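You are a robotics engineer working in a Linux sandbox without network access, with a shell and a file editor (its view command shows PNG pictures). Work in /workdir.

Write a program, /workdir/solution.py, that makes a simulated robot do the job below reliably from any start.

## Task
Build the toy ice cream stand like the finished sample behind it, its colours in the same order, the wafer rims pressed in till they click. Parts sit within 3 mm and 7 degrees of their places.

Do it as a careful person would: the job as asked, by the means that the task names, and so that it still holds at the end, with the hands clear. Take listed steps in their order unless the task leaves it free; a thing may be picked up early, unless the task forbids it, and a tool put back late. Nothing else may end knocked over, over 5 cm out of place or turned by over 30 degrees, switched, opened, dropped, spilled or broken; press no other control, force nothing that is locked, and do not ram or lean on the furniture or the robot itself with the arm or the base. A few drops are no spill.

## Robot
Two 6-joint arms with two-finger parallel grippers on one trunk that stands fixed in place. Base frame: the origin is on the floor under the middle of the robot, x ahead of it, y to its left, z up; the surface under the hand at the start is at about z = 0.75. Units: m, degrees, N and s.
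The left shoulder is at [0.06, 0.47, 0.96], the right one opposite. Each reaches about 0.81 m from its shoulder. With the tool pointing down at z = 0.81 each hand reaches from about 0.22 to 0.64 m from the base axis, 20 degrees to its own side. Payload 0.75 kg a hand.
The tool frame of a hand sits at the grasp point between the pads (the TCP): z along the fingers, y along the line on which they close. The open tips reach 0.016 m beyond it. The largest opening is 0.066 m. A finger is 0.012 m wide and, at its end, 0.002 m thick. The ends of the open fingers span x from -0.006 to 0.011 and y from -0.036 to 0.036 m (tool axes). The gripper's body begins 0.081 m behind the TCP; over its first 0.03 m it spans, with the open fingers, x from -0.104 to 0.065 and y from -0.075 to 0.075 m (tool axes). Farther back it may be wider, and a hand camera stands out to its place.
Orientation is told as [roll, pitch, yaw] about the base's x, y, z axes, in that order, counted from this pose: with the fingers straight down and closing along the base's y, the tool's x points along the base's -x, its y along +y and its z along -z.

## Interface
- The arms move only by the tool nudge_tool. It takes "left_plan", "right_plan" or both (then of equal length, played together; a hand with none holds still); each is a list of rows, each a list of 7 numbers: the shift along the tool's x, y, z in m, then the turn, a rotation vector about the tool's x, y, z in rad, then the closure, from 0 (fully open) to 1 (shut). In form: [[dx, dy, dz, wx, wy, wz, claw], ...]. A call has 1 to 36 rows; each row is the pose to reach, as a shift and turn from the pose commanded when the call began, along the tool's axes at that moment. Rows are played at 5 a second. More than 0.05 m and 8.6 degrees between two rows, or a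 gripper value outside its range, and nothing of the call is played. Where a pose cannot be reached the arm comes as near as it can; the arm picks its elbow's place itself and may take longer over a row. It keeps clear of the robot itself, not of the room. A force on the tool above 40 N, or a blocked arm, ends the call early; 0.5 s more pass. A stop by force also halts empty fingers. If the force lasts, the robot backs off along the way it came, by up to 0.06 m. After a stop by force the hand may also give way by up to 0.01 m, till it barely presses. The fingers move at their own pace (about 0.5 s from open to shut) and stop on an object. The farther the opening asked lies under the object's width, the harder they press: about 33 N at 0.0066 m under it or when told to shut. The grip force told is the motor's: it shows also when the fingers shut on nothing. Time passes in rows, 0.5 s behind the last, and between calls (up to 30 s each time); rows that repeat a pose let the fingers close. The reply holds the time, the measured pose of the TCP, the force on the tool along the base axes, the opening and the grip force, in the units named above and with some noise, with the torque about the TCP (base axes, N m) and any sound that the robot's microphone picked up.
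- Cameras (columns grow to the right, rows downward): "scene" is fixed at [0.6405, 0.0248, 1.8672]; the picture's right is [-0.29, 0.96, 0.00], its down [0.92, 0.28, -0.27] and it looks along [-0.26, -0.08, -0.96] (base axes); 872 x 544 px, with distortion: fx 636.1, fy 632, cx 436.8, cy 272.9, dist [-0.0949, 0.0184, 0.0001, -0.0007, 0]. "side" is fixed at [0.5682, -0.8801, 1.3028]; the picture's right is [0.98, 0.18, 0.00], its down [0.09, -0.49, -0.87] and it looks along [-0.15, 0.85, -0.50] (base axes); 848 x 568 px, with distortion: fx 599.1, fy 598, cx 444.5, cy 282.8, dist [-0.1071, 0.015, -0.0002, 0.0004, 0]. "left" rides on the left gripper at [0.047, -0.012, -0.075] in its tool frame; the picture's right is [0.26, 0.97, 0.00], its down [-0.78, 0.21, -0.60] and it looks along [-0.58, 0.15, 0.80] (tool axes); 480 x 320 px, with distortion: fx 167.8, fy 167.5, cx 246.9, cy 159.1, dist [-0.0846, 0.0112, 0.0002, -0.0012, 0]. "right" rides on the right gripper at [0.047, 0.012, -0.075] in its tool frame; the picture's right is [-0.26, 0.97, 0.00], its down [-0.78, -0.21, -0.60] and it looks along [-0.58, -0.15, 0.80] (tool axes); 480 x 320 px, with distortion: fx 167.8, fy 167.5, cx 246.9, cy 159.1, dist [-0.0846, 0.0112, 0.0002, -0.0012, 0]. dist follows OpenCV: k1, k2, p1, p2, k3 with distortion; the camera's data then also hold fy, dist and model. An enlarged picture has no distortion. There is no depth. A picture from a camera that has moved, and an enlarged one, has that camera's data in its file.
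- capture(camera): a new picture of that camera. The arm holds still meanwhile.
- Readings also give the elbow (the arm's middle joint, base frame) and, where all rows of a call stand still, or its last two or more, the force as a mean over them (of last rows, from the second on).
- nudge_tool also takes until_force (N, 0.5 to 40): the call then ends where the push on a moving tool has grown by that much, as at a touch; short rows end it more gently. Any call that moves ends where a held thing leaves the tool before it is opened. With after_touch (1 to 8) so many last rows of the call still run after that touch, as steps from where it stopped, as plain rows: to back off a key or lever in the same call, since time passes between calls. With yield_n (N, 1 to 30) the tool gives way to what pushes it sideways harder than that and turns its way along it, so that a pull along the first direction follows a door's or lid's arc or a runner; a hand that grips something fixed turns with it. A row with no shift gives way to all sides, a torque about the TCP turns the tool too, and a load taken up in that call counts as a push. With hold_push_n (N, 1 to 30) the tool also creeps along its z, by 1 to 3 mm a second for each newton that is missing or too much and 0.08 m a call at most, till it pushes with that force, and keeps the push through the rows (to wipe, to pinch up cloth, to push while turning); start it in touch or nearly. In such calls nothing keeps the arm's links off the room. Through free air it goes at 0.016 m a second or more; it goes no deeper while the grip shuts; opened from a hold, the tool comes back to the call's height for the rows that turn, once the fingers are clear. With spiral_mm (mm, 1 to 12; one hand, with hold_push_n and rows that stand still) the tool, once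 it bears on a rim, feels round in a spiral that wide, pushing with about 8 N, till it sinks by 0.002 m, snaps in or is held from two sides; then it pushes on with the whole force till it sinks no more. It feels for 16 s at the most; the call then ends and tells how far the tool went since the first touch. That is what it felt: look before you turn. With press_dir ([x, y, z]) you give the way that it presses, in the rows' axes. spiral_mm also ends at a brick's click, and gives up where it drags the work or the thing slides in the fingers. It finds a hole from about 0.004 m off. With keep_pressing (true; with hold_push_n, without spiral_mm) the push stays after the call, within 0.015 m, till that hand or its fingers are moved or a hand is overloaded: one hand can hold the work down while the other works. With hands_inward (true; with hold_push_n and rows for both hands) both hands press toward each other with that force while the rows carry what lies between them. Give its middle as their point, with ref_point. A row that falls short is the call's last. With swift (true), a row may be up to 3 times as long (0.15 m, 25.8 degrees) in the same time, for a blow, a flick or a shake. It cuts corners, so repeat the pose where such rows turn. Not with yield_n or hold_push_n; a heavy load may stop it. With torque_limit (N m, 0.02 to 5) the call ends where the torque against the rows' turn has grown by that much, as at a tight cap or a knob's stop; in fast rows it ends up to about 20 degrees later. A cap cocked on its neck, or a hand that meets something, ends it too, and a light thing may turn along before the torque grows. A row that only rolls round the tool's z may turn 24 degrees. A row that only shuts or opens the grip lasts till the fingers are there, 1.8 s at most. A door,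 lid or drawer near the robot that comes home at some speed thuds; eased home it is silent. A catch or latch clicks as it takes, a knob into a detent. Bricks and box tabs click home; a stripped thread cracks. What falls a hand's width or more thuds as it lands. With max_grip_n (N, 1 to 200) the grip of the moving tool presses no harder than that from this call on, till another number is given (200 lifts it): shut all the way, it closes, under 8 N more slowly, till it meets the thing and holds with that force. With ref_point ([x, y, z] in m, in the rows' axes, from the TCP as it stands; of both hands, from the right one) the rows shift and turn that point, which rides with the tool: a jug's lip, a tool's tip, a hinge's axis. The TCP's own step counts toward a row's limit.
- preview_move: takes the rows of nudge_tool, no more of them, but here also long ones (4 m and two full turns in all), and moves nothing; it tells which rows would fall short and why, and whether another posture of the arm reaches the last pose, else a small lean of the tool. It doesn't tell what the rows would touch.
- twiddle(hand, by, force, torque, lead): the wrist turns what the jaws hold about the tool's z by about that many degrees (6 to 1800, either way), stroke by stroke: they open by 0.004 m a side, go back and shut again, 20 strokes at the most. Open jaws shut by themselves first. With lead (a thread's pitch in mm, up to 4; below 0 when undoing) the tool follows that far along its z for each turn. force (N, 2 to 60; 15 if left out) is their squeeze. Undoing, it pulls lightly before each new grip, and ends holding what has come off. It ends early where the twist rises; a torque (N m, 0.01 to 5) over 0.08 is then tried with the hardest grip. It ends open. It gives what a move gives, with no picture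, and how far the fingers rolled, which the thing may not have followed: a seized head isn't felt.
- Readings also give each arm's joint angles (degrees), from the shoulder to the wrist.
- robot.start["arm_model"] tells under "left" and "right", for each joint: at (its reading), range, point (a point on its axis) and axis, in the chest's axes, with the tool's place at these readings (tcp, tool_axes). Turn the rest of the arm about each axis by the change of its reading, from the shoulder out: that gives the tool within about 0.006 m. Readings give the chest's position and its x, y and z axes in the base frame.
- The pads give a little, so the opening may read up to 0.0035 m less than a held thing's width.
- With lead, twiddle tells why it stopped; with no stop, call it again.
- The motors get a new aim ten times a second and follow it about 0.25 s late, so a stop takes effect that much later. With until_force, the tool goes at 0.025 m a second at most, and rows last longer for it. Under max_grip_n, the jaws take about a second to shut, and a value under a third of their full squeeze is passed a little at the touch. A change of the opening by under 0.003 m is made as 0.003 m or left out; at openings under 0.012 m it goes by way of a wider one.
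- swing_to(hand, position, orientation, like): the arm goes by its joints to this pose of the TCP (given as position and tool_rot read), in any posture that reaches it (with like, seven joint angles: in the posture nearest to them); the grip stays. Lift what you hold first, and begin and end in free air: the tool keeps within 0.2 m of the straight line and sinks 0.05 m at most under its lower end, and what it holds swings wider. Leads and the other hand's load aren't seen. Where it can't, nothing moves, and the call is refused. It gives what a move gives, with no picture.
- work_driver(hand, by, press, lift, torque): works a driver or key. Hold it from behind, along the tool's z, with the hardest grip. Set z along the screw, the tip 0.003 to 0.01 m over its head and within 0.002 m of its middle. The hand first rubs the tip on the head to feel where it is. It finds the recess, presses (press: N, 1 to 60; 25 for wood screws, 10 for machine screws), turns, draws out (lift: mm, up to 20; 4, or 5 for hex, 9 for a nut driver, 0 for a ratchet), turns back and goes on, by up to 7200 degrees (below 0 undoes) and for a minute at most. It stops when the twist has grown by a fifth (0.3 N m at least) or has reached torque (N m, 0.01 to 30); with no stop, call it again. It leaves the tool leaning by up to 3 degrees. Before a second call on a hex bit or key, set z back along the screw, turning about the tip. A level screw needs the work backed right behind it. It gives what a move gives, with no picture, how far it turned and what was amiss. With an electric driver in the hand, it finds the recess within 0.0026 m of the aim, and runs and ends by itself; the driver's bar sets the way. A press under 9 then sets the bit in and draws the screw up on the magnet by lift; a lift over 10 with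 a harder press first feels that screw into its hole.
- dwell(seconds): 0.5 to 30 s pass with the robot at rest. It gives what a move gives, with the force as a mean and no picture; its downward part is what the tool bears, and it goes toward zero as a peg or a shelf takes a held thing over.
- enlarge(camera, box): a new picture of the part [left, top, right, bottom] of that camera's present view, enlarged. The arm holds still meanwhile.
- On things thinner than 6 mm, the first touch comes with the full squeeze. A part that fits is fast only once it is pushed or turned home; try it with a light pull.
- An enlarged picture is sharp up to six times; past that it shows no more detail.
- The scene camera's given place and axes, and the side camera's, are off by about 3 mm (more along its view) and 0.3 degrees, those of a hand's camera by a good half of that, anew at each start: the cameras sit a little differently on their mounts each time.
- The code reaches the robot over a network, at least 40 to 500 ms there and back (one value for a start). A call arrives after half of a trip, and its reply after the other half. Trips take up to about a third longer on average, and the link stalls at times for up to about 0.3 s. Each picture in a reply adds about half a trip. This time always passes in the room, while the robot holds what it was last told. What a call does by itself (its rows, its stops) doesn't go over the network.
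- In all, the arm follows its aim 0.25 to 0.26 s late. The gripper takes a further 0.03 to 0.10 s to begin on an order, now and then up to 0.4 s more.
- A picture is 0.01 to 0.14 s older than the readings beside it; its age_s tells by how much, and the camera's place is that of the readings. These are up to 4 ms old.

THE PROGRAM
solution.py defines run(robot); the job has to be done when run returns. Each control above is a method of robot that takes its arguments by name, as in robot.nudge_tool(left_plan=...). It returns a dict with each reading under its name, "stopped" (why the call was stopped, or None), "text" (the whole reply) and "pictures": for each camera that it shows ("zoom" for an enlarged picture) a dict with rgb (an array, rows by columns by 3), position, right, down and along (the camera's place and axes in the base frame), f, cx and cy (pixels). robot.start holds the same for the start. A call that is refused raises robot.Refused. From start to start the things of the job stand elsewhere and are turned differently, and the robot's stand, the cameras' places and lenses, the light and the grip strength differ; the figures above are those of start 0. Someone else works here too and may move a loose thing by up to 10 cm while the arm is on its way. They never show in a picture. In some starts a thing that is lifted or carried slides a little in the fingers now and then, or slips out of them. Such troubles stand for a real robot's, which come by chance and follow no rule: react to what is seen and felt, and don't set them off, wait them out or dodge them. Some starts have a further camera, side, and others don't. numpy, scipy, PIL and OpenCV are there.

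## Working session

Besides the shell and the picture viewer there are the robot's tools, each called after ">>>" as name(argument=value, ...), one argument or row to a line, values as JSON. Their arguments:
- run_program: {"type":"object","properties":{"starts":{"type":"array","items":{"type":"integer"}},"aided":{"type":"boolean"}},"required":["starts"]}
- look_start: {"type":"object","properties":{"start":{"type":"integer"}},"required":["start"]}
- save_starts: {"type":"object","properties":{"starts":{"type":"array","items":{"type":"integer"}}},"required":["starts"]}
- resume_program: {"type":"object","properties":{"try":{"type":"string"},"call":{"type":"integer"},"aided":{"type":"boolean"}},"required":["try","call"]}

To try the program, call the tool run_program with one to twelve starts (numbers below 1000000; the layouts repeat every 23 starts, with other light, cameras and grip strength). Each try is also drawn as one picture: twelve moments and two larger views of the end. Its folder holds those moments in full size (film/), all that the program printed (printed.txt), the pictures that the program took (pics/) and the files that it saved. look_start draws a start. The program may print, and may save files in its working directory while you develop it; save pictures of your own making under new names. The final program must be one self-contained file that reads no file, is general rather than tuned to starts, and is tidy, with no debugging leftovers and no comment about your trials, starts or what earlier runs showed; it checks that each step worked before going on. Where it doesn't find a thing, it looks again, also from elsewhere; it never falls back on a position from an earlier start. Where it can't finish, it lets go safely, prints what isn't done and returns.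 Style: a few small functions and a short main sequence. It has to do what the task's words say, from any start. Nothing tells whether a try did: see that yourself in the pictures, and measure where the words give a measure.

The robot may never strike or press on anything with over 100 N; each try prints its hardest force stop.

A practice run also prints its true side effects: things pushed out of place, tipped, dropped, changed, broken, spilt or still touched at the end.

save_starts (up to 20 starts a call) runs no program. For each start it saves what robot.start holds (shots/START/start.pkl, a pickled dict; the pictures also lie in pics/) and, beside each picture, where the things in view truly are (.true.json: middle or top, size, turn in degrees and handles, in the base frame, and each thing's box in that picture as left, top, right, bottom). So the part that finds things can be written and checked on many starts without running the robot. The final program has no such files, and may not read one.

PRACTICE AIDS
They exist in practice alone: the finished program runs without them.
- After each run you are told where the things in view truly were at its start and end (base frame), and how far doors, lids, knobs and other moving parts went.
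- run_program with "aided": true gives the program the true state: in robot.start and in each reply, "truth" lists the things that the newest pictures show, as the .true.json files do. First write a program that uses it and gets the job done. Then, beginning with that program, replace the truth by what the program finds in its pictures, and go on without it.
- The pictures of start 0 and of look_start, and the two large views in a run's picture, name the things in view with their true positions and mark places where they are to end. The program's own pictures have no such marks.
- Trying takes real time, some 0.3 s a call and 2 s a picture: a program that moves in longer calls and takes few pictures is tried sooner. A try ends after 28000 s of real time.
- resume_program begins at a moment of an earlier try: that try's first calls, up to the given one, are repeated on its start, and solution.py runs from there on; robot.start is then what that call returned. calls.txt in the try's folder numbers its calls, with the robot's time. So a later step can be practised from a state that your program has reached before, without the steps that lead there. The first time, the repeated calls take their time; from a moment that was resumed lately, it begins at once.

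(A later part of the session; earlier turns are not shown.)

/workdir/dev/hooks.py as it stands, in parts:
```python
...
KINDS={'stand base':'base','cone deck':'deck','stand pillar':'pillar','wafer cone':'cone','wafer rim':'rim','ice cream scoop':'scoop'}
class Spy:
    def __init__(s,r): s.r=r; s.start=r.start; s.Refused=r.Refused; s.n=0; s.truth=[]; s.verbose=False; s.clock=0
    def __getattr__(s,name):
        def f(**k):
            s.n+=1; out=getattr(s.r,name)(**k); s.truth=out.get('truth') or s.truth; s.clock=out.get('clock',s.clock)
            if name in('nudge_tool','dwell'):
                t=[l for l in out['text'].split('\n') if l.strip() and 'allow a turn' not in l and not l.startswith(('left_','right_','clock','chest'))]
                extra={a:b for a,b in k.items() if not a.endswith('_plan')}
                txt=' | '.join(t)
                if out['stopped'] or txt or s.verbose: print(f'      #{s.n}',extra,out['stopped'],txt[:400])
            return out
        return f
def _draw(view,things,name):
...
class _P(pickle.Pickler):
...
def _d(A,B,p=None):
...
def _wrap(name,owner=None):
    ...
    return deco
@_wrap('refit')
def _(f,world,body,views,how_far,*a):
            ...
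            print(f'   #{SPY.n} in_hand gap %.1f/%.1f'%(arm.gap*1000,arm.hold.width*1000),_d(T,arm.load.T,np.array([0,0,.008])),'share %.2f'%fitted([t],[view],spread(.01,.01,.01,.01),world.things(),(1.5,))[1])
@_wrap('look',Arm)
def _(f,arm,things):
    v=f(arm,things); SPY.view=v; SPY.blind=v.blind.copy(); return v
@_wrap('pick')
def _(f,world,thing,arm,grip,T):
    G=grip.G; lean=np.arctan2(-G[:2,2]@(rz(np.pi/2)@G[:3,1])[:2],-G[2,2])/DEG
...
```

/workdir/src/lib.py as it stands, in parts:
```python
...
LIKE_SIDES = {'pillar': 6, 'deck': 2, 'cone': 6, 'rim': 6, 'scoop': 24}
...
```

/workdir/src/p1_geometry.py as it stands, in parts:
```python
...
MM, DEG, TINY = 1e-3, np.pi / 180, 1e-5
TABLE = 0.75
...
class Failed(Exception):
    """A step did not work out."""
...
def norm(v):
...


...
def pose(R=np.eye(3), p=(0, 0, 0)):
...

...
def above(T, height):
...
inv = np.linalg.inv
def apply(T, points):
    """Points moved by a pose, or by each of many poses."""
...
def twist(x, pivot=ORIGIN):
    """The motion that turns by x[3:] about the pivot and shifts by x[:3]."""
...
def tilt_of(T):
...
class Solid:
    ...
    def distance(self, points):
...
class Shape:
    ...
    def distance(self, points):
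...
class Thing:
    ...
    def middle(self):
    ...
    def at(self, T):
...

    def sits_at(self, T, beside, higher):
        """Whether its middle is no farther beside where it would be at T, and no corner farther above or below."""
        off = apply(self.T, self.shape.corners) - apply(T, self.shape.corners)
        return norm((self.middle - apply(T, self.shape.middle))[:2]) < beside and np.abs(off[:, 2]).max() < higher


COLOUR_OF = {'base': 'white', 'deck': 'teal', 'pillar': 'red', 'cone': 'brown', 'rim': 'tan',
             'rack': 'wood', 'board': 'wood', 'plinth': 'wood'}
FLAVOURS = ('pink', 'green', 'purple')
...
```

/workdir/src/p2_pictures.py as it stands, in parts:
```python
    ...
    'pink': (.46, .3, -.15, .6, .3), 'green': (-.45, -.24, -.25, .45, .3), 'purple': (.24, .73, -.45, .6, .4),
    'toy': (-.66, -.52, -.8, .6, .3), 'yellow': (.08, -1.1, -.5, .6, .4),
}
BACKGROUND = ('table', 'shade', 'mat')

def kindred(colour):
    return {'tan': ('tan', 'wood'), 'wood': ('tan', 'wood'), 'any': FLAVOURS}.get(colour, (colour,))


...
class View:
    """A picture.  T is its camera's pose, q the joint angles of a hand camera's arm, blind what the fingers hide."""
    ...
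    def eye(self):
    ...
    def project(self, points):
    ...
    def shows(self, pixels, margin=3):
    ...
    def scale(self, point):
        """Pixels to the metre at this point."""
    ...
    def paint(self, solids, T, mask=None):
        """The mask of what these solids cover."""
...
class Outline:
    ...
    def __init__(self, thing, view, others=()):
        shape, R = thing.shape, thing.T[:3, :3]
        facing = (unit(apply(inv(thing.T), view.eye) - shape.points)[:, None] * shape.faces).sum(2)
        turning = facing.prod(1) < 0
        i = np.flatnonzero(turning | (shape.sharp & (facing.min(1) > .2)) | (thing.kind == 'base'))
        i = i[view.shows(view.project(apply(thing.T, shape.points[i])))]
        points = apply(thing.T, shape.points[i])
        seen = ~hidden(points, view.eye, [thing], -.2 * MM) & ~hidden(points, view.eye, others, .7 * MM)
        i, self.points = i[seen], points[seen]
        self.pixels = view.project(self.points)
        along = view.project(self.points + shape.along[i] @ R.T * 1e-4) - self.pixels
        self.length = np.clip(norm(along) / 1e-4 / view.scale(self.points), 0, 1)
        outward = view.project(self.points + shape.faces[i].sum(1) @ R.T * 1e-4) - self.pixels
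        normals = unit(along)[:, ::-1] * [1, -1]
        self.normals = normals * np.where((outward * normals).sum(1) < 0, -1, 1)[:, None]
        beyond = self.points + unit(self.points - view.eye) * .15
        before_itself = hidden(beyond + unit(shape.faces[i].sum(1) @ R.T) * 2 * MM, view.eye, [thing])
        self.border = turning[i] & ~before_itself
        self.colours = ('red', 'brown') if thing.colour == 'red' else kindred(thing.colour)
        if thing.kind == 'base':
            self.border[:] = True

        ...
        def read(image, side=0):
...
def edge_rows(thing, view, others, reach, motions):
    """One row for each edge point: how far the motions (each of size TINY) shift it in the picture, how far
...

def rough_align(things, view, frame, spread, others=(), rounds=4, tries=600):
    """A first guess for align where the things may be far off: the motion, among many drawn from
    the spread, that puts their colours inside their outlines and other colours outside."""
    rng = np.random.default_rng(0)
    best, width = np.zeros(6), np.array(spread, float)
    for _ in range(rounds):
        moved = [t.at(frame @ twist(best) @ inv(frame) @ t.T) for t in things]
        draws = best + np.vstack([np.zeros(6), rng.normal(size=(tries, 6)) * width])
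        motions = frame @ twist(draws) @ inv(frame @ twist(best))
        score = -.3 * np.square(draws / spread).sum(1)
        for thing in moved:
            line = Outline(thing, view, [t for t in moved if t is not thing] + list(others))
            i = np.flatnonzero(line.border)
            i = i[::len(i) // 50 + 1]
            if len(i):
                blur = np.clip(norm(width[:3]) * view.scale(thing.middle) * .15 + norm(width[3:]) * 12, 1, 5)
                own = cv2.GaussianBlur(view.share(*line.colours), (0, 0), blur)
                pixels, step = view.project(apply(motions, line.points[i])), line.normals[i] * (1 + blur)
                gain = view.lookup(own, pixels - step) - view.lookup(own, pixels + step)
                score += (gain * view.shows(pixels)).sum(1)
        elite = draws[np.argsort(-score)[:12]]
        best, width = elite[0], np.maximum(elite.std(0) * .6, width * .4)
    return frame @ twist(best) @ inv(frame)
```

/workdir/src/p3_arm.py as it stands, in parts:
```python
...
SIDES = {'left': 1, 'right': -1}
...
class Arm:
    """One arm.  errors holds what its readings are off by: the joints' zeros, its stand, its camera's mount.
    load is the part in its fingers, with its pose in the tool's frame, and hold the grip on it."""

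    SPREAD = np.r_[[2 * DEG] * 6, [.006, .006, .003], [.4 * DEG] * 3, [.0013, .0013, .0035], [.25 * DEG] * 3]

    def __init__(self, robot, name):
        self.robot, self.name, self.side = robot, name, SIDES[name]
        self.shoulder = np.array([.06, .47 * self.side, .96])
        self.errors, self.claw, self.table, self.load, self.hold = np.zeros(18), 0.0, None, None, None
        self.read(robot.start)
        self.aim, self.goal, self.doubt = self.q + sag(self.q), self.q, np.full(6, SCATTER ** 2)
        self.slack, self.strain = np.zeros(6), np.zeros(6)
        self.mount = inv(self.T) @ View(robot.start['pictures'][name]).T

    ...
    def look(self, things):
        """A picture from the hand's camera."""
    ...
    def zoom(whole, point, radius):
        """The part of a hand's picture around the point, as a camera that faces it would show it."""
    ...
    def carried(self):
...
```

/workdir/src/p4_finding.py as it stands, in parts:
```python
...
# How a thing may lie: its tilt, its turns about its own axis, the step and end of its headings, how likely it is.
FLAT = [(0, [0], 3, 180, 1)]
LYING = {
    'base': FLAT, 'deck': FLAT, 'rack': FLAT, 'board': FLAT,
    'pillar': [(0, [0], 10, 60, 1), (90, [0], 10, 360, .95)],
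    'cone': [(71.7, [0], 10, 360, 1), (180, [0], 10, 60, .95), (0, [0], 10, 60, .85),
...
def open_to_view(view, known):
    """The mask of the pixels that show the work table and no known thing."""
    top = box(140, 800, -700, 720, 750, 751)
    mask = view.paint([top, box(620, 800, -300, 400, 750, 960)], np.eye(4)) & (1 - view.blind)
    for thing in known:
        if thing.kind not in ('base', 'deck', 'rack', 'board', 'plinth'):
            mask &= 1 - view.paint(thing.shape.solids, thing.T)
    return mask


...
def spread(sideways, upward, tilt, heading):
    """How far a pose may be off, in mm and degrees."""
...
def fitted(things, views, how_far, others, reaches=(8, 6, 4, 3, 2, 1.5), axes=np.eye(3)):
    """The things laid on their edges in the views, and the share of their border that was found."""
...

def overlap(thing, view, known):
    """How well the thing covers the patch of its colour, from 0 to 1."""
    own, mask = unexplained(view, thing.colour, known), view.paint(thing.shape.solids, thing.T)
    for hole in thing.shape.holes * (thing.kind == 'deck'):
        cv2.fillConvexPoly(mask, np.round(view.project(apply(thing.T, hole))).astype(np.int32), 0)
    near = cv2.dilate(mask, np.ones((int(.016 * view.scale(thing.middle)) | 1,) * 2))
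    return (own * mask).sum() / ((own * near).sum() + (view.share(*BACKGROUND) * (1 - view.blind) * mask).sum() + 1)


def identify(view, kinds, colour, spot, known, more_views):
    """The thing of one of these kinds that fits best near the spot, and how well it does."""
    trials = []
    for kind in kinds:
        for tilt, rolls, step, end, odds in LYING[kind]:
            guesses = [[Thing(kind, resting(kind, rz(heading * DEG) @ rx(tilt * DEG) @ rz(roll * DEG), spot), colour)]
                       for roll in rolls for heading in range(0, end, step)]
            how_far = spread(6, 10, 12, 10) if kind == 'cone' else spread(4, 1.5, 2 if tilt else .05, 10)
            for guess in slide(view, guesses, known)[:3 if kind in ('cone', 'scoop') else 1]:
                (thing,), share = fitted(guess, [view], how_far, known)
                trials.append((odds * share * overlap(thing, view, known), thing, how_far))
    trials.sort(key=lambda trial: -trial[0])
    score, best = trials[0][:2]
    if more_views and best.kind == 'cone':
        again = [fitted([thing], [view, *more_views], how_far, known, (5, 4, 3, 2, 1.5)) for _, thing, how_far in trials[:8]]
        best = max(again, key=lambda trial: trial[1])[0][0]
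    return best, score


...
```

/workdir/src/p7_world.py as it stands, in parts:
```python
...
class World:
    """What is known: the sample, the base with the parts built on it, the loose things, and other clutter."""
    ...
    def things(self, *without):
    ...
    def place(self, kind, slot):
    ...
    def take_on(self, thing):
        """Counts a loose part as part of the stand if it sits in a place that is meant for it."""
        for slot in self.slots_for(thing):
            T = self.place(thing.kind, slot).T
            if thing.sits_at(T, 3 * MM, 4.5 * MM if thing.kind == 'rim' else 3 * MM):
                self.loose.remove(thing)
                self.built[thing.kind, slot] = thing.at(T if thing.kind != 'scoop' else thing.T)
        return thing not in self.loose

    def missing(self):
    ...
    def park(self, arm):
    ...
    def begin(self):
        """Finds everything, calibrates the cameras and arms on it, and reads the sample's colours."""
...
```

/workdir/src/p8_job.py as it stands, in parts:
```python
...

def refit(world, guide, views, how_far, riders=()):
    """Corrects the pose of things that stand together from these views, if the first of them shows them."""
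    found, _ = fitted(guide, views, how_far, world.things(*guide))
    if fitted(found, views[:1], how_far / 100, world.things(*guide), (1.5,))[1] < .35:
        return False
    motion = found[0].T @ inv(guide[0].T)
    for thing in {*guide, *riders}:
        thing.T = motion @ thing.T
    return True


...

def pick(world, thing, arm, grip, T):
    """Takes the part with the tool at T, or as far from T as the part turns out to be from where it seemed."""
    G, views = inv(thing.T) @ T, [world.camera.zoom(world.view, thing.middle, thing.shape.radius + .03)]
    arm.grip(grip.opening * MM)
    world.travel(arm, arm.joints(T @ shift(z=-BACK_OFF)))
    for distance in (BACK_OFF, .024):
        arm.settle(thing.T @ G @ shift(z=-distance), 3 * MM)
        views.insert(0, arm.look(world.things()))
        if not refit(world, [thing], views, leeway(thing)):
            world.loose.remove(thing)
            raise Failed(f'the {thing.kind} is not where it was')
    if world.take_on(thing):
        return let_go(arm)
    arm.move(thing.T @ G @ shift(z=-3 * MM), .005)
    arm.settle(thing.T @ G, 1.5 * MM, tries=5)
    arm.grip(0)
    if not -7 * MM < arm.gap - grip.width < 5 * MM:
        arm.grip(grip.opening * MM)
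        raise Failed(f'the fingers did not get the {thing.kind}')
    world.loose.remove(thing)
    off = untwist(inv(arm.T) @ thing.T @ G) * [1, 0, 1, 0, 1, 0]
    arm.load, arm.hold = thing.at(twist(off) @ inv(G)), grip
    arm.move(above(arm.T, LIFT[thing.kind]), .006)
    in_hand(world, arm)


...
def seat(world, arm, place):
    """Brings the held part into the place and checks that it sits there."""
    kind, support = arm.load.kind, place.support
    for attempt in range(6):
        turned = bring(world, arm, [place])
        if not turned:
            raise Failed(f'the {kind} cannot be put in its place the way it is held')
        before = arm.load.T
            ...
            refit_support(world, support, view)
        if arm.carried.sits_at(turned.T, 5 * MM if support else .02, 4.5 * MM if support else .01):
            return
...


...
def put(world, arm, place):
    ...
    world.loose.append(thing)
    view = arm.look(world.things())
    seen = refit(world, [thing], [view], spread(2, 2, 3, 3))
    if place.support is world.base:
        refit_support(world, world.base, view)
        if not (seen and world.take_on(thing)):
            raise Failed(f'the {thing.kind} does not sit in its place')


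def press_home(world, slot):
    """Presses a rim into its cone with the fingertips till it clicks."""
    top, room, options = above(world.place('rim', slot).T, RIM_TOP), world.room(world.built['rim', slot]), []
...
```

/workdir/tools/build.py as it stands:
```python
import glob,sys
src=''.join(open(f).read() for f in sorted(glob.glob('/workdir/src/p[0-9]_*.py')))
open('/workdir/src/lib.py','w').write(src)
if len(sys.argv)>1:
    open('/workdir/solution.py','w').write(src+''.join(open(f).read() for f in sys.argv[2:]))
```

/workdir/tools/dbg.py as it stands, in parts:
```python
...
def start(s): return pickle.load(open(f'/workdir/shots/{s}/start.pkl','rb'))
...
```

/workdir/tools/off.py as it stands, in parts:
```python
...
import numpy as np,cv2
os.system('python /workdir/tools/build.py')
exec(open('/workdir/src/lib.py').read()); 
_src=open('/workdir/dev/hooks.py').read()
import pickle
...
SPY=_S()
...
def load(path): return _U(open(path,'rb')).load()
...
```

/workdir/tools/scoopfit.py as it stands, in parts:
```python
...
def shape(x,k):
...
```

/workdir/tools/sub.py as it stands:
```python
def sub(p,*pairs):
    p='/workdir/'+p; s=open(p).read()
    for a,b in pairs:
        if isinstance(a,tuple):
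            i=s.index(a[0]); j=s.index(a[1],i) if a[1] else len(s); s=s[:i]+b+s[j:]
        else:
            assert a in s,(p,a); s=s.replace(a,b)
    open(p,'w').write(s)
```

View /workdir/v/a.png

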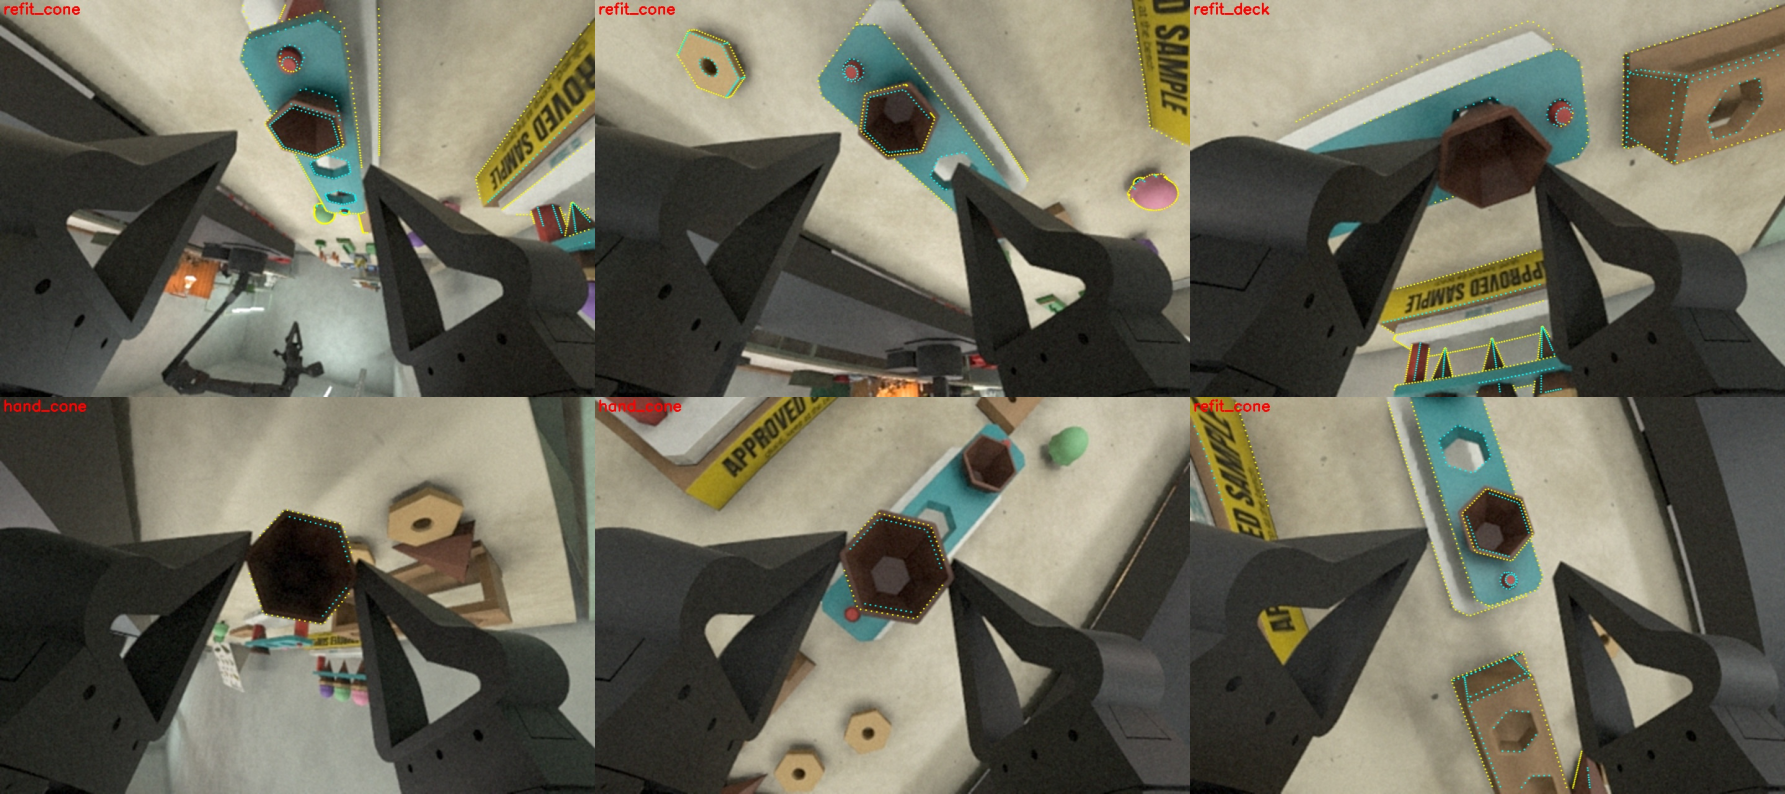

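```bash
cd /workdir
python - <<'E'
import sys; sys.path[:0]=['/workdir/tools']
from sub import sub
sub('src/p2_pictures.py',
("""    'toy': (-.66, -.52, -.8, .6, .3), 'yellow': (.08, -1.1, -.5, .6, .4),
""","""    'toy': (-.66, -.52, -.8, .6, .3), 'yellow': (.08, -1.1, -.5, .6, .4),
    'pale red': (.45, .07, -.5, .3, .2), 'pale brown': (.24, 0, -.9, .5, .25),
"""),
("""    return {'tan': ('tan', 'wood'), 'wood': ('tan', 'wood'), 'any': FLAVOURS}.get(colour, (colour,))
""","""    return {'tan': ('tan', 'wood'), 'wood': ('tan', 'wood'), 'red': ('red', 'pale red'), 'brown': ('brown', 'pale brown'),
            'any': FLAVOURS}.get(colour, (colour,))
"""),
("""('red', 'brown') if thing.colour == 'red' else kindred(thing.colour)""","""kindred(thing.colour) + kindred('brown') * (thing.colour == 'red')"""),
("""def rough_align(""",'''def border_found(things, view, others):
    """How many points of the things' border the view shows in place, and how many it should."""
    rows = np.vstack([edge_rows(thing, view, things + list(others), 1.5, np.eye(4)[None]) for thing in things])
    return ((np.abs(rows[:, -4]) < 1.2) * rows[:, -2] * rows[:, -1]).sum(), max(rows[:, -2].sum(), 15)


def rough_align('''))
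sub('src/p4_finding.py',
("""def overlap(""",'''def tracked(things, views, near, far, others, axes=np.eye(3)):
    """The things fitted near where they were, unless the first view shows them much better farther off.
    Also returned: the share of their border that this view shows in place, and whether they are far off."""
    found, _ = fitted(things, views, near, others, (4, 3, 2, 1.5), axes)
    hits, total = border_found(found, views[0], others)
    if hits < .8 * total:
        jump = rough_align(things, views[0], pose(axes, things[0].middle), far, others)
        again, _ = fitted([t.at(jump @ t.T) for t in things], views, (near + far) / 2, others, (4, 3, 2, 1.5), axes)
        more, of = border_found(again, views[0], others)
        if more > 1.25 * hits + 3:
            return again, more / of, True
    return found, hits / total, False


def overlap('''),
("""def identify(""",'''def grounded(thing, eye, known):
    """The thing, moved along the line of sight till it lies on the table or on a known flat thing."""
    def at_level(z):
        return thing.at(pose(p=(thing.middle - eye) * (z - lowest) / (thing.middle - eye)[2]) @ thing.T)

    lowest = apply(thing.T, thing.shape.corners)[:, 2].min()
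    for floor in sorted(known, key=lambda t: -t.middle[2]):
        top = apply(floor.T, floor.shape.corners)[:, 2].max()
        under = np.r_[at_level(top).middle[:2], top - 2 * MM]
        if floor.kind in FLATS and thing.kind not in FLATS and floor.shape.distance(apply(inv(floor.T), under)) < 0:
            return at_level(top)
    return at_level(TABLE)


def identify('''),
("""    return best, score
""","""    return best if best.kind == 'cone' else grounded(best, view.eye, known), score
"""),
("""FLAT = [(0, [0], 3, 180, 1)]
LYING = {
    'base': FLAT, 'deck': FLAT, 'rack': FLAT, 'board': FLAT,
""","""FLATS = ('base', 'deck', 'rack', 'board', 'plinth')
LYING = {
    **dict.fromkeys(FLATS, [(0, [0], 3, 180, 1)]),
"""),
("if thing.kind not in ('base', 'deck', 'rack', 'board', 'plinth'):","if thing.kind not in FLATS:"))
sub('src/p3_arm.py',
("load is the part in its fingers, with its pose in the tool's frame, and hold the grip on it.\"\"\"","load is the part in its fingers, with its pose in the tool's frame; taken is that pose when the part last\n    shifted, and hold the grip on it.\"\"\""),
("self.errors, self.claw, self.table, self.load, self.hold = np.zeros(18), 0.0, None, None, None","self.errors, self.claw = np.zeros(18), 0.0\n        self.table = self.load = self.taken = self.hold = None"))
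sub('src/p1_geometry.py',
(('    def sits_at(','COLOUR_OF ='),'''    def sits_at(self, T, beside, higher):
        """Whether its middle is no farther beside where it would be at T, and no corner farther above."""
        rise = (apply(self.T, self.shape.corners) - apply(T, self.shape.corners))[:, 2]
        return norm((self.middle - apply(T, self.shape.middle))[:2]) < beside and -12 * MM < rise.min() and rise.max() < higher


'''))
sub('src/p7_world.py',
("thing.sits_at(T, 3 * MM, 4.5 * MM if thing.kind == 'rim' else 3 * MM)","thing.sits_at(T, 4 * MM, 5 * MM if thing.kind == 'rim' else 4 * MM)"))
sub('src/p8_job.py',
(('def refit(','def pick('),'''def refit(world, guide, views, near, riders=()):
    """Corrects the pose of things that stand together from these views, if the first of them shows them."""
    found, share, _ = tracked(guide, views, near, 2 * near, world.things(*guide))
    if share < .35:
        return False
    motion = found[0].T @ inv(guide[0].T)
    for thing in {*guide, *riders}:
        thing.T = motion @ thing.T
    return True


def refit_support(world, support, view):
    guide = [support] if support is not world.base else [t for t in world.stand if t.kind not in ('base', 'pillar')] or world.stand
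    return refit(world, guide, [view], spread(1.5, .1, .02, 1), world.stand * (support is world.base))


def in_hand(world, arm):
    """Checks that the part is still held, and corrects its pose in the tool's frame.  Returns the view past it."""
    if not arm.holding:
        raise Failed(f'the {arm.load.kind} is not in the fingers')
    view, part = arm.look(world.things()), arm.load.at(arm.T @ arm.taken)
    near, far = np.array([[1.5, .5, 1.5, 1, 2, 1], [6, .5, 6, 1, 12, 1]]) * np.repeat([MM, DEG], 3)
    (part,), share, slid = tracked([part], [view], near, far, world.things(), arm.T[:3, :3])
    if share < .3:
        raise Failed(f'the {part.kind} does not sit in the fingers as it should')
    arm.load.T = inv(arm.T) @ part.T
    if slid:
        arm.taken = arm.load.T
    view.blind |= cv2.dilate(view.paint(part.shape.solids, part.T), np.ones((5, 5)))
    return view


'''),
("    arm.load, arm.hold = thing.at(twist(off) @ inv(G)), grip\n","    arm.taken, arm.hold = twist(off) @ inv(G), grip\n    arm.load = thing.at(arm.taken)\n"),
("for attempt in range(6):","for attempt in range(4):"),
("arm.carried.sits_at(turned.T, 5 * MM if support else .02, 4.5 * MM if support else .01)","arm.carried.sits_at(turned.T, 7 * MM if support else .02, 6 * MM if support and kind != 'cone' else .012)"),
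(("    view = arm.look(world.things())\n    seen","def press_home"),'''    view = arm.look(world.things())
    world.park(arm)
    seen = refit(world, [thing], [view, world.camera.zoom(world.view, thing.middle, thing.shape.radius + .03)], spread(2, 2, 3, 3))
    if place.support is world.base:
        refit_support(world, world.base, view)
        if not (seen and world.take_on(thing)):
            raise Failed(f'the {thing.kind} does not sit in its place')


'''))
sub('dev/hooks.py',
(("@_wrap('refit')","@_wrap('look',Arm)"),'''ALLK={**KINDS,'wooden cone stand':'rack','peg board':'board'}
def _frame(world):
    A,B=[],[]
    for t in world.loose+[world.base]:
        c=[x['centre'] for x in SPY.truth if ALLK.get(x['name'])==t.kind and norm(t.middle-x['centre'])<.012]
        if c and t.kind!='cone': A.append(t.middle); B.append(c[0])
    if len(A)>=6 or not hasattr(SPY,'k'):
        A,B=np.array(A),np.array(B); SPY.k=np.polyfit(B[:,:2]@[1,1j],A[:,:2]@[1,1j],1); SPY.dz=np.median(A[:,2]-B[:,2])
def _true(thing):
    c=[x for x in SPY.truth if ALLK.get(x['name'])==thing.kind]
    if not c or not hasattr(SPY,'k'): return None
    x=min(c,key=lambda x:norm(thing.middle-x['centre'])); z=np.polyval(SPY.k,x['centre'][0]+1j*x['centre'][1])
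    return np.array([z.real,z.imag,x['centre'][2]+SPY.dz]),x.get('tilt',0),x['yaw']+np.angle(SPY.k[0])/DEG
def _err(thing,true=None):
    true=true or _true(thing)
    if not true: return ''
    e=(thing.middle-true[0])*1000; n=LIKE_SIDES.get(thing.kind,2); yaw=(np.arctan2(thing.T[1,0],thing.T[0,0])/DEG-true[2]+180/n)%(360/n)-180/n
    dt=tilt_of(thing.T)/DEG-true[1]
    return f'ERR{e} {dt:.1f} '+('%.1f'%yaw if true[1]<15 and thing.kind!='scoop' else '-')+(' !!' if norm(e)>2.5 or abs(dt)>3.5 else '')
@_wrap('tracked')
def _(f,things,views,near,far,others,axes=np.eye(3)):
    out=f(things,views,near,far,others,axes); SPY.tracked=out
    with open(f'case{SPY.n:04d}_{things[0].kind}.pkl','wb') as g: _P(g).dump((things,views,near,far,others,axes,_true(out[0][0]),getattr(SPY,'what','')))
    _draw(views[0],out[0]+(list(others) if SPY.what=='refit' else []),SPY.what+'_'+things[0].kind)
    return out
@_wrap('refit')
def _(f,world,body,views,how_far,*a):
    T=body[0].T; SPY.what='refit'; ok=f(world,body,views,how_far,*a)
    print(f'   #{SPY.n} refit',body[0].kind,_d(T,body[0].T),'share %.2f'%SPY.tracked[1],'FAR'*SPY.tracked[2],'' if ok else 'BAD',_err(body[0]))
    return ok
@_wrap('in_hand')
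def _(f,world,arm):
    T=arm.load.T; SPY.what='hand'
    try: return f(world,arm)
    finally:
        if arm.holding: print(f'   #{SPY.n} in_hand gap %.1f/%.1f'%(arm.gap*1000,arm.hold.width*1000),_d(T,arm.load.T,np.array([0,0,.008])),'share %.2f'%SPY.tracked[1],'FAR'*SPY.tracked[2],_err(arm.carried))
@_wrap('begin',World)
def _(f,world):
    SPY.hand=[]; f(world); _frame(world)
    print('begin errors:',*[t.kind+_err(t) for t in world.loose+[world.base] if '!!' in _err(t)])
    v=world.view; W,H=v.size; tiles=[]
    if TILES:
        px=v.project(np.array([(x,y,z) for x in np.arange(.18,.8,.02) for y in np.arange(-.5,.62,.02) for z in (.75,.8)]+[(.72,y,.94) for y in (-.15,0,.15)]))
        px=px[v.shows(px)]; w=int(.43*v.scale(np.array([.45,0,.75]))); h=int(w*H/W); lo,hi=px.min(0),px.max(0)
        for x in np.linspace(max(0,lo[0]-4),min(W,hi[0]+4)-w,int(np.ceil((hi[0]-lo[0])/(w-12)))).astype(int):
            for y in np.linspace(max(0,lo[1]-4),min(H,hi[1]+4)-h,int(np.ceil((hi[1]-lo[1])/(h-12)))).astype(int):
                if ((px>(x,y))&(px<(x+w,y+h))).all(1).sum()>4: tiles.append(SPY.enlarge(camera='scene',box=[int(x),int(y),int(x+w),int(y+h)])['pictures']['zoom'])
        r=SPY.capture(camera='scene')
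        pickle.dump(dict(start=SPY.start,tiles=tiles,hand=SPY.hand,scene=r['pictures']['scene'],truth=r.get('truth')),open('data.pkl','wb'))
    SPY.hand=None
TILES=False
'''),
("    v=f(arm,things); SPY.view=v; SPY.blind=v.blind.copy(); return v","    v=f(arm,things)\n    if getattr(SPY,'hand',None) is not None: SPY.hand.append((arm.name,arm.q,arm.gap,SPY.last['pictures'][arm.name]))\n    return v"),
("s.n+=1; out=getattr(s.r,name)(**k);","s.n+=1; s.last=out=getattr(s.r,name)(**k);"),
("    if b:\n        B=pose","    if b:\n        _frame(world); B=pose"),
("def __init__(s,r): s.r=r;","def __getattr_guard(s): pass\n    def __init__(s,r): s.what=''; s.hand=None; s.r=r;"),
("    def __getattr__(s,name):\n","    def __getattr__(s,name):\n        if name in('k','dz'): raise AttributeError(name)\n"),
("    def __getattr_guard(s): pass\n",""))
E
cat > tools/t_begin.py <<'E'
exec(open('/workdir/tools/off.py').read())
import time
K={'stand base':'base','cone deck':'deck','stand pillar':'pillar','wafer cone':'cone','wafer rim':'rim','ice cream scoop':'scoop','wooden cone stand':'rack','peg board':'board'}
class Fake:
    def __init__(s,path):
        s.d=pickle.load(open(path,'rb')); s.start=s.d['start']; s.start['pictures'].setdefault('scene',s.d['scene']); s.h={h:[x for x in s.d['hand'] if x[0]==h] for h in SIDES}; s.i={h:0 for h in SIDES}
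    def capture(s,camera):
        if camera=='scene': return {'pictures':{'scene':s.d['scene']}}
        x=s.h[camera][s.i[camera]%8]; s.i[camera]+=1; [a for a in s.world.arms if a.name==camera][0].q=x[1]
        return {'pictures':{camera:x[3]}}
    def enlarge(s,camera,box):
        p=s.d['scene']; v=View(p); W,H=v.size
        c=cv2.undistortPoints(((np.reshape(box,(2,1,2))-v.centre)/v.focal).astype(float),np.eye(3),v.dist)[:,0]
        f=min(W/abs(c[1,0]-c[0,0]),H/abs(c[1,1]-c[0,1])); m=c.mean(0); cx,cy=W/2-m[0]*f,H/2-m[1]*f
        X,Y=np.meshgrid((np.arange(W)-cx)/f,(np.arange(H)-cy)/f); P=apply(v.T,np.stack([X,Y,np.ones_like(X)],-1))
        out=cv2.remap(p['rgb'],v.project(P).astype(np.float32),None,cv2.INTER_CUBIC)
        for t in s.d['tiles']:
            u=np.stack([X*t['f']+t['cx'],Y*t['f']+t['cy']],-1).astype(np.float32); ok=((u>1)&(u<np.array(t['rgb'].shape[1::-1])-2)).all(-1)
            if ok.any(): out[ok]=cv2.remap(t['rgb'],u,None,cv2.INTER_CUBIC)[ok]
        return {'pictures':{'zoom':dict(rgb=out,position=p['position'],right=p['right'],down=p['down'],along=p['along'],f=f,cx=cx,cy=cy)}}
def _f(s,path): s.q=path[-1]
Arm.follow=_f; Arm.grip=lambda s,g:None
def one(path):
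    t0=time.time(); r=Fake(path); w=r.world=World(r); w.begin(); truth=r.d['truth']
    mine=w.loose+[w.base]*bool(w.base); pairs=[]
    for t in mine:
        c=[x for x in truth if K.get(x['name'])==t.kind]
        if c: pairs.append((t,min(c,key=lambda x:norm(t.middle-x['centre']))))
    good=[(t,x) for t,x in pairs if t.kind!='cone' and norm(t.middle-x['centre'])<.012]
    k=np.polyfit([x['centre'][0]+1j*x['centre'][1] for t,x in good],[t.middle[0]+1j*t.middle[1] for t,x in good],1); out=[]; es=[]
    for t,x in pairs:
        z=np.polyval(k,x['centre'][0]+1j*x['centre'][1]); e=(t.middle-[z.real,z.imag,x['centre'][2]])*1000; dt=tilt_of(t.T)/DEG-x.get('tilt',0); es.append(norm(e))
        if norm(e)>2 or abs(dt)>4: out.append(f'{t.kind}{e}t{x.get("tilt",0)}{dt:+.0f}')
    w.camera.robot=None; w.view.memory={}
    for a in w.arms: a.robot=None
    pickle.dump(([(t.kind,t.T,t.colour) for t in w.sample],(w.base.kind,w.base.T),[(t.kind,t.T,t.colour) for t in w.loose],[a.errors for a in w.arms],w.flavours,w.clutter),open('/workdir/v/begin%d.pkl'%(int(re.findall(r'start(\d+)',path)[0])%23),'wb'))
    return path.split('/')[-2]+' %.0fs scale %.2f%% med %.1f '%(time.time()-t0,(abs(k[0])-1)*100,np.median(es))+' '.join(f[:2] for f in w.flavours.values())+f' missing {w.missing()} '+' '.join(out)
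if __name__=='__main__':
    from multiprocessing import Pool
    cv2.setNumThreads(1)
    fs=[f for a in (sys.argv[1:] or ['0[1-9]?_']) for f in sorted(glob.glob(f'/workdir/runs/{a}*/data.pkl'))]
    for x in Pool(2).imap(one,fs): print(x,flush=True)
E
export OMP_NUM_THREADS=1 OPENBLAS_NUM_THREADS=1; time python tools/t_begin.py 010
```

```text
010_start46 39s scale 0.09% med 0.5 pi gr pu missing [] 
010_start47 36s scale 0.15% med 0.4 pi gr pu missing [] 
010_start48 34s scale -0.02% med 0.5 pi gr pu missing [] 
010_start49 35s scale 0.08% med 0.7 pi gr pu missing [] 
010_start50 35s scale -0.10% med 0.5 pi gr pu missing [] 
010_start51 34s scale 0.04% med 0.6 pi gr pu missing [] 
010_start52 36s scale 0.16% med 0.6 pi gr pu missing [] 
010_start53 33s scale -0.00% med 0.6 pi gr pu missing [] 
010_start54 36s scale 0.00% med 0.5 pi gr pu missing [] 
010_start55 35s scale -0.00% med 0.6 pi gr pu missing [] 
010_start56 35s scale 0.06% med 0.5 pi gr pu missing [] 
010_start57 37s scale 0.02% med 0.4 pi gr pu missing [] 
real	3m35.586s
user	7m1.283s
sys	0m2.495s
```

```bash
cd /workdir
grep -n "def tracked\|def grounded\|def border_found\|pale red" src/p*.py; sed -i 's/^TILES=False/TILES=True/' dev/hooks.py; python tools/build.py x dev/hooks.py && python -c "
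import ast;ast.parse(open('solution.py').read());print('ok')"; ls runs | tail -2
```

```text
src/p2_pictures.py:12:    'pale red': (.45, .07, -.5, .3, .2), 'pale brown': (.24, 0, -.9, .5, .25),
src/p2_pictures.py:18:    return {'tan': ('tan', 'wood'), 'wood': ('tan', 'wood'), 'red': ('red', 'pale red'), 'brown': ('brown', 'pale brown'),
src/p2_pictures.py:225:def border_found(things, view, others):
src/p4_finding.py:108:def tracked(things, views, near, far, others, axes=np.eye(3)):
src/p4_finding.py:131:def grounded(thing, eye, known):
ok
023_start2
023_start6
```

>>> run_program(
  starts=[0,1,12,13],
  aided=true,
)

```text
start 0: the program did not end by itself; ended at 338 s after 213 calls; force stops 0; side effects: none; picture: runs/024_start0/film.png
truly, at the start (base frame, m): stand base middle [0.456, 0.017, 0.758], turned -91.0 degrees; cone deck middle [0.304, 0.002, 0.755], turned -100.0 degrees; stand pillar middle [0.29, -0.254, 0.79], turned -143.0 degrees; stand pillar middle [0.566, -0.04, 0.79], turned 23.0 degrees; wafer cone middle [0.455, 0.173, 0.762], turned -136.0 degrees; ice cream scoop middle [0.624, -0.232, 0.776], turned 83.0 degrees; wafer cone middle [0.317, 0.335, 0.762], turned -141.0 degrees; ice cream scoop middle [0.385, -0.234, 0.776], turned 8.0 degrees; wafer cone middle [0.417, 0.389, 0.762], turned -21.0 degrees; ice cream scoop middle [0.598, -0.411, 0.776], turned -85.0 degrees; wafer rim middle [0.376, 0.404, 0.758], turned -98.0 degrees; wafer rim middle [0.381, 0.318, 0.758], turned -85.0 degrees; wafer rim middle [0.348, 0.232, 0.758], turned -69.0 degrees; wooden cone stand middle [0.491, 0.316, 0.783], turned -91.0 degrees; peg board middle [0.487, -0.3, 0.759], turned -90.0 degrees
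truly, at the end (base frame, m): stand base middle [0.455, 0.016, 0.758], turned -91.0 degrees; cone deck middle [0.455, 0.017, 0.823], turned -91.0 degrees; stand pillar middle [0.453, -0.092, 0.794], turned -151.0 degrees; stand pillar middle [0.458, 0.124, 0.794], turned 89.0 degrees; wafer cone middle [0.455, 0.173, 0.762], turned -136.0 degrees; ice cream scoop middle [0.624, -0.232, 0.776], turned 83.0 degrees; wafer cone middle [0.455, 0.017, 0.811], turned -31.0 degrees; ice cream scoop middle [0.385, -0.234, 0.776], turned 8.0 degrees; wafer cone middle [0.417, 0.389, 0.762], turned -21.0 degrees; ice cream scoop middle [0.598, -0.411, 0.776], turned -85.0 degrees; wafer rim middle [0.376, 0.404, 0.758], turned -98.0 degrees; wafer rim middle [0.379, 0.322, 0.758], turned -84.0 degrees; wafer rim middle [0.348, 0.232, 0.758], turned -69.0 degrees; crocodile tail middle [0.274, -0.65, 0.77], turned -94.0 degrees; crocodile back middle [0.377, -0.64, 0.768], turned -88.0 degrees; end cap middle [0.408, 0.735, 0.76], turned -90.0 degrees

start 1: the program ran to its end; ended at 1007 s after 616 calls; force stops 0; side effects: none; picture: runs/024_start1/film.png
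truly, at the start (base frame, m): stand base middle [0.507, 0.05, 0.758], turned -90.0 degrees; cone deck middle [0.371, 0.115, 0.755], turned -72.0 degrees; stand pillar middle [0.457, -0.188, 0.79], turned 106.0 degrees; stand pillar middle [0.613, -0.309, 0.79], turned 63.0 degrees; wafer cone middle [0.335, 0.372, 0.767], turned -31.0 degrees; ice cream scoop middle [0.314, -0.137, 0.776], turned 117.0 degrees; wafer cone middle [0.348, 0.166, 0.772], turned -65.0 degrees; ice cream scoop middle [0.635, -0.065, 0.776], turned 22.0 degrees; wafer cone middle [0.552, 0.302, 0.779], turned 84.0 degrees; ice cream scoop middle [0.617, 0.107, 0.776], turned -142.0 degrees; wafer rim middle [0.397, 0.394, 0.758], turned -125.0 degrees; wafer rim middle [0.35, 0.317, 0.758], turned -115.0 degrees; wafer rim middle [0.521, 0.317, 0.759], turned -84.0 degrees; wooden cone stand middle [0.647, 0.375, 0.783], turned -103.0 degrees; peg board middle [0.537, -0.25, 0.759], turned -90.0 degrees
truly, at the end (base frame, m): stand base middle [0.506, 0.049, 0.758], turned -90.0 degrees; cone deck middle [0.507, 0.049, 0.823], turned 90.0 degrees; stand pillar middle [0.507, -0.059, 0.794], turned 150.0 degrees; stand pillar middle [0.507, 0.157, 0.794], turned 30.0 degrees; wafer cone middle [0.507, 0.117, 0.811], turned 30.0 degrees; ice cream scoop middle [0.508, 0.117, 0.867], turned -139.0 degrees; wafer cone middle [0.507, -0.019, 0.811], turned 90.0 degrees; ice cream scoop middle [0.507, 0.048, 0.867], turned 152.0 degrees; wafer cone middle [0.507, 0.049, 0.811], turned -90.0 degrees; ice cream scoop middle [0.508, -0.019, 0.867], turned 123.0 degrees; wafer rim middle [0.507, 0.049, 0.846], turned -30.0 degrees; wafer rim middle [0.507, 0.117, 0.846], turned 90.0 degrees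; wafer rim middle [0.507, -0.019, 0.846], turned -151.0 degrees; crocodile tail middle [0.324, -0.6, 0.77], turned -94.0 degrees; crocodile back middle [0.427, -0.59, 0.768], turned -88.0 degrees; wheel axle middle [0.307, -0.79, 0.772], turned -86.0 degrees
Not done: []
END calls 616 clock 1005.9 cpu 102

start 12: the program ran to its end; ended at 659 s after 378 calls; force stops 0; side effects: none; picture: runs/024_start12/film.png
truly, at the start (base frame, m): stand base middle [0.527, 0.054, 0.758], turned -88.0 degrees; cone deck middle [0.382, 0.045, 0.755], turned 90.0 degrees; stand pillar middle [0.445, -0.112, 0.79], turned -61.0 degrees; stand pillar middle [0.294, 0.018, 0.79], turned -27.0 degrees; wafer cone middle [0.558, 0.209, 0.762], turned 87.0 degrees; ice cream scoop middle [0.316, -0.18, 0.776], turned -166.0 degrees; wafer cone middle [0.589, 0.499, 0.762], turned 109.0 degrees; ice cream scoop middle [0.636, 0.094, 0.776], turned 168.0 degrees; wafer cone middle [0.381, 0.016, 0.772], turned -176.0 degrees; ice cream scoop middle [0.418, -0.259, 0.776], turned 3.0 degrees; wafer rim middle [0.337, 0.431, 0.758], turned -75.0 degrees; wafer rim middle [0.342, 0.291, 0.758], turned -108.0 degrees; wafer rim middle [0.429, 0.272, 0.758], turned -88.0 degrees; wooden cone stand middle [0.545, 0.355, 0.783], turned -88.0 degrees; peg board middle [0.537, -0.25, 0.759], turned -90.0 degrees
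truly, at the end (base frame, m): stand base middle [0.526, 0.052, 0.758], turned -88.0 degrees; cone deck middle [0.526, 0.051, 0.823], turned 92.0 degrees; stand pillar middle [0.529, -0.056, 0.794], turned -148.0 degrees; stand pillar middle [0.522, 0.16, 0.794], turned -28.0 degrees; wafer cone middle [0.558, 0.209, 0.762], turned 87.0 degrees; ice cream scoop middle [0.316, -0.18, 0.776], turned -166.0 degrees; wafer cone middle [0.589, 0.499, 0.762], turned 109.0 degrees; ice cream scoop middle [0.527, 0.051, 0.867], turned 164.0 degrees; wafer cone middle [0.526, 0.051, 0.811], turned 152.0 degrees; ice cream scoop middle [0.418, -0.259, 0.776], turned 3.0 degrees; wafer rim middle [0.526, 0.051, 0.846], turned 152.0 degrees; wafer rim middle [0.342, 0.291, 0.758], turned -108.0 degrees; wafer rim middle [0.429, 0.272, 0.758], turned -88.0 degrees; crocodile tail middle [0.324, -0.6, 0.77], turned -94.0 degrees; crocodile back middle [0.427, -0.59, 0.768], turned -88.0 degrees; wheel axle middle [0.307, -0.79, 0.772], turned -86.0 degrees
Not done: [('cone', [-1, 1])]
END calls 378 clock 658.3 cpu 82

start 13: the program ran to its end; ended at 930 s after 620 calls; force stops 0; side effects: none; picture: runs/024_start13/film.png
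truly, at the start (base frame, m): stand base middle [0.494, 0.043, 0.758], turned -90.0 degrees; cone deck middle [0.301, 0.1, 0.755], turned -93.0 degrees; stand pillar middle [0.622, -0.077, 0.79], turned 119.0 degrees; stand pillar middle [0.351, -0.223, 0.79], turned -96.0 degrees; wafer cone middle [0.642, 0.514, 0.762], turned -35.0 degrees; ice cream scoop middle [0.661, -0.252, 0.776], turned 78.0 degrees; wafer cone middle [0.347, 0.335, 0.762], turned -33.0 degrees; ice cream scoop middle [0.577, -0.421, 0.776], turned 96.0 degrees; wafer cone middle [0.535, 0.058, 0.778], turned 143.0 degrees; ice cream scoop middle [0.395, -0.139, 0.776], turned 31.0 degrees; wafer rim middle [0.385, 0.436, 0.758], turned -109.0 degrees; wafer rim middle [0.454, 0.332, 0.758], turned -88.0 degrees; wafer rim middle [0.434, 0.246, 0.758], turned -94.0 degrees; wooden cone stand middle [0.575, 0.385, 0.783], turned -82.0 degrees; peg board middle [0.537, -0.25, 0.759], turned -90.0 degrees
truly, at the end (base frame, m): stand base middle [0.492, 0.041, 0.758], turned -90.0 degrees; cone deck middle [0.492, 0.041, 0.823], turned 90.0 degrees; stand pillar middle [0.492, 0.149, 0.794], turned 30.0 degrees; stand pillar middle [0.491, -0.067, 0.794], turned -90.0 degrees; wafer cone middle [0.492, -0.027, 0.811], turned -90.0 degrees; ice cream scoop middle [0.493, 0.109, 0.867], turned 126.0 degrees; wafer cone middle [0.493, 0.109, 0.811], turned -90.0 degrees; ice cream scoop middle [0.493, 0.041, 0.867], turned 22.0 degrees; wafer cone middle [0.492, 0.041, 0.811], turned 30.0 degrees; ice cream scoop middle [0.492, -0.027, 0.867], turned 76.0 degrees; wafer rim middle [0.492, -0.027, 0.846], turned 150.0 degrees; wafer rim middle [0.493, 0.109, 0.846], turned 90.0 degrees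; wafer rim middle [0.492, 0.041, 0.846], turned -87.0 degrees; crocodile tail middle [0.324, -0.6, 0.77], turned -94.0 degrees; crocodile back middle [0.427, -0.59, 0.768], turned -88.0 degrees; wheel axle middle [0.307, -0.79, 0.772], turned -86.0 degrees
Trying again: the pillar does not sit in its place
Trying again: the rim is not where it was
Not done: []
END calls 620 clock 929.1 cpu 101
```

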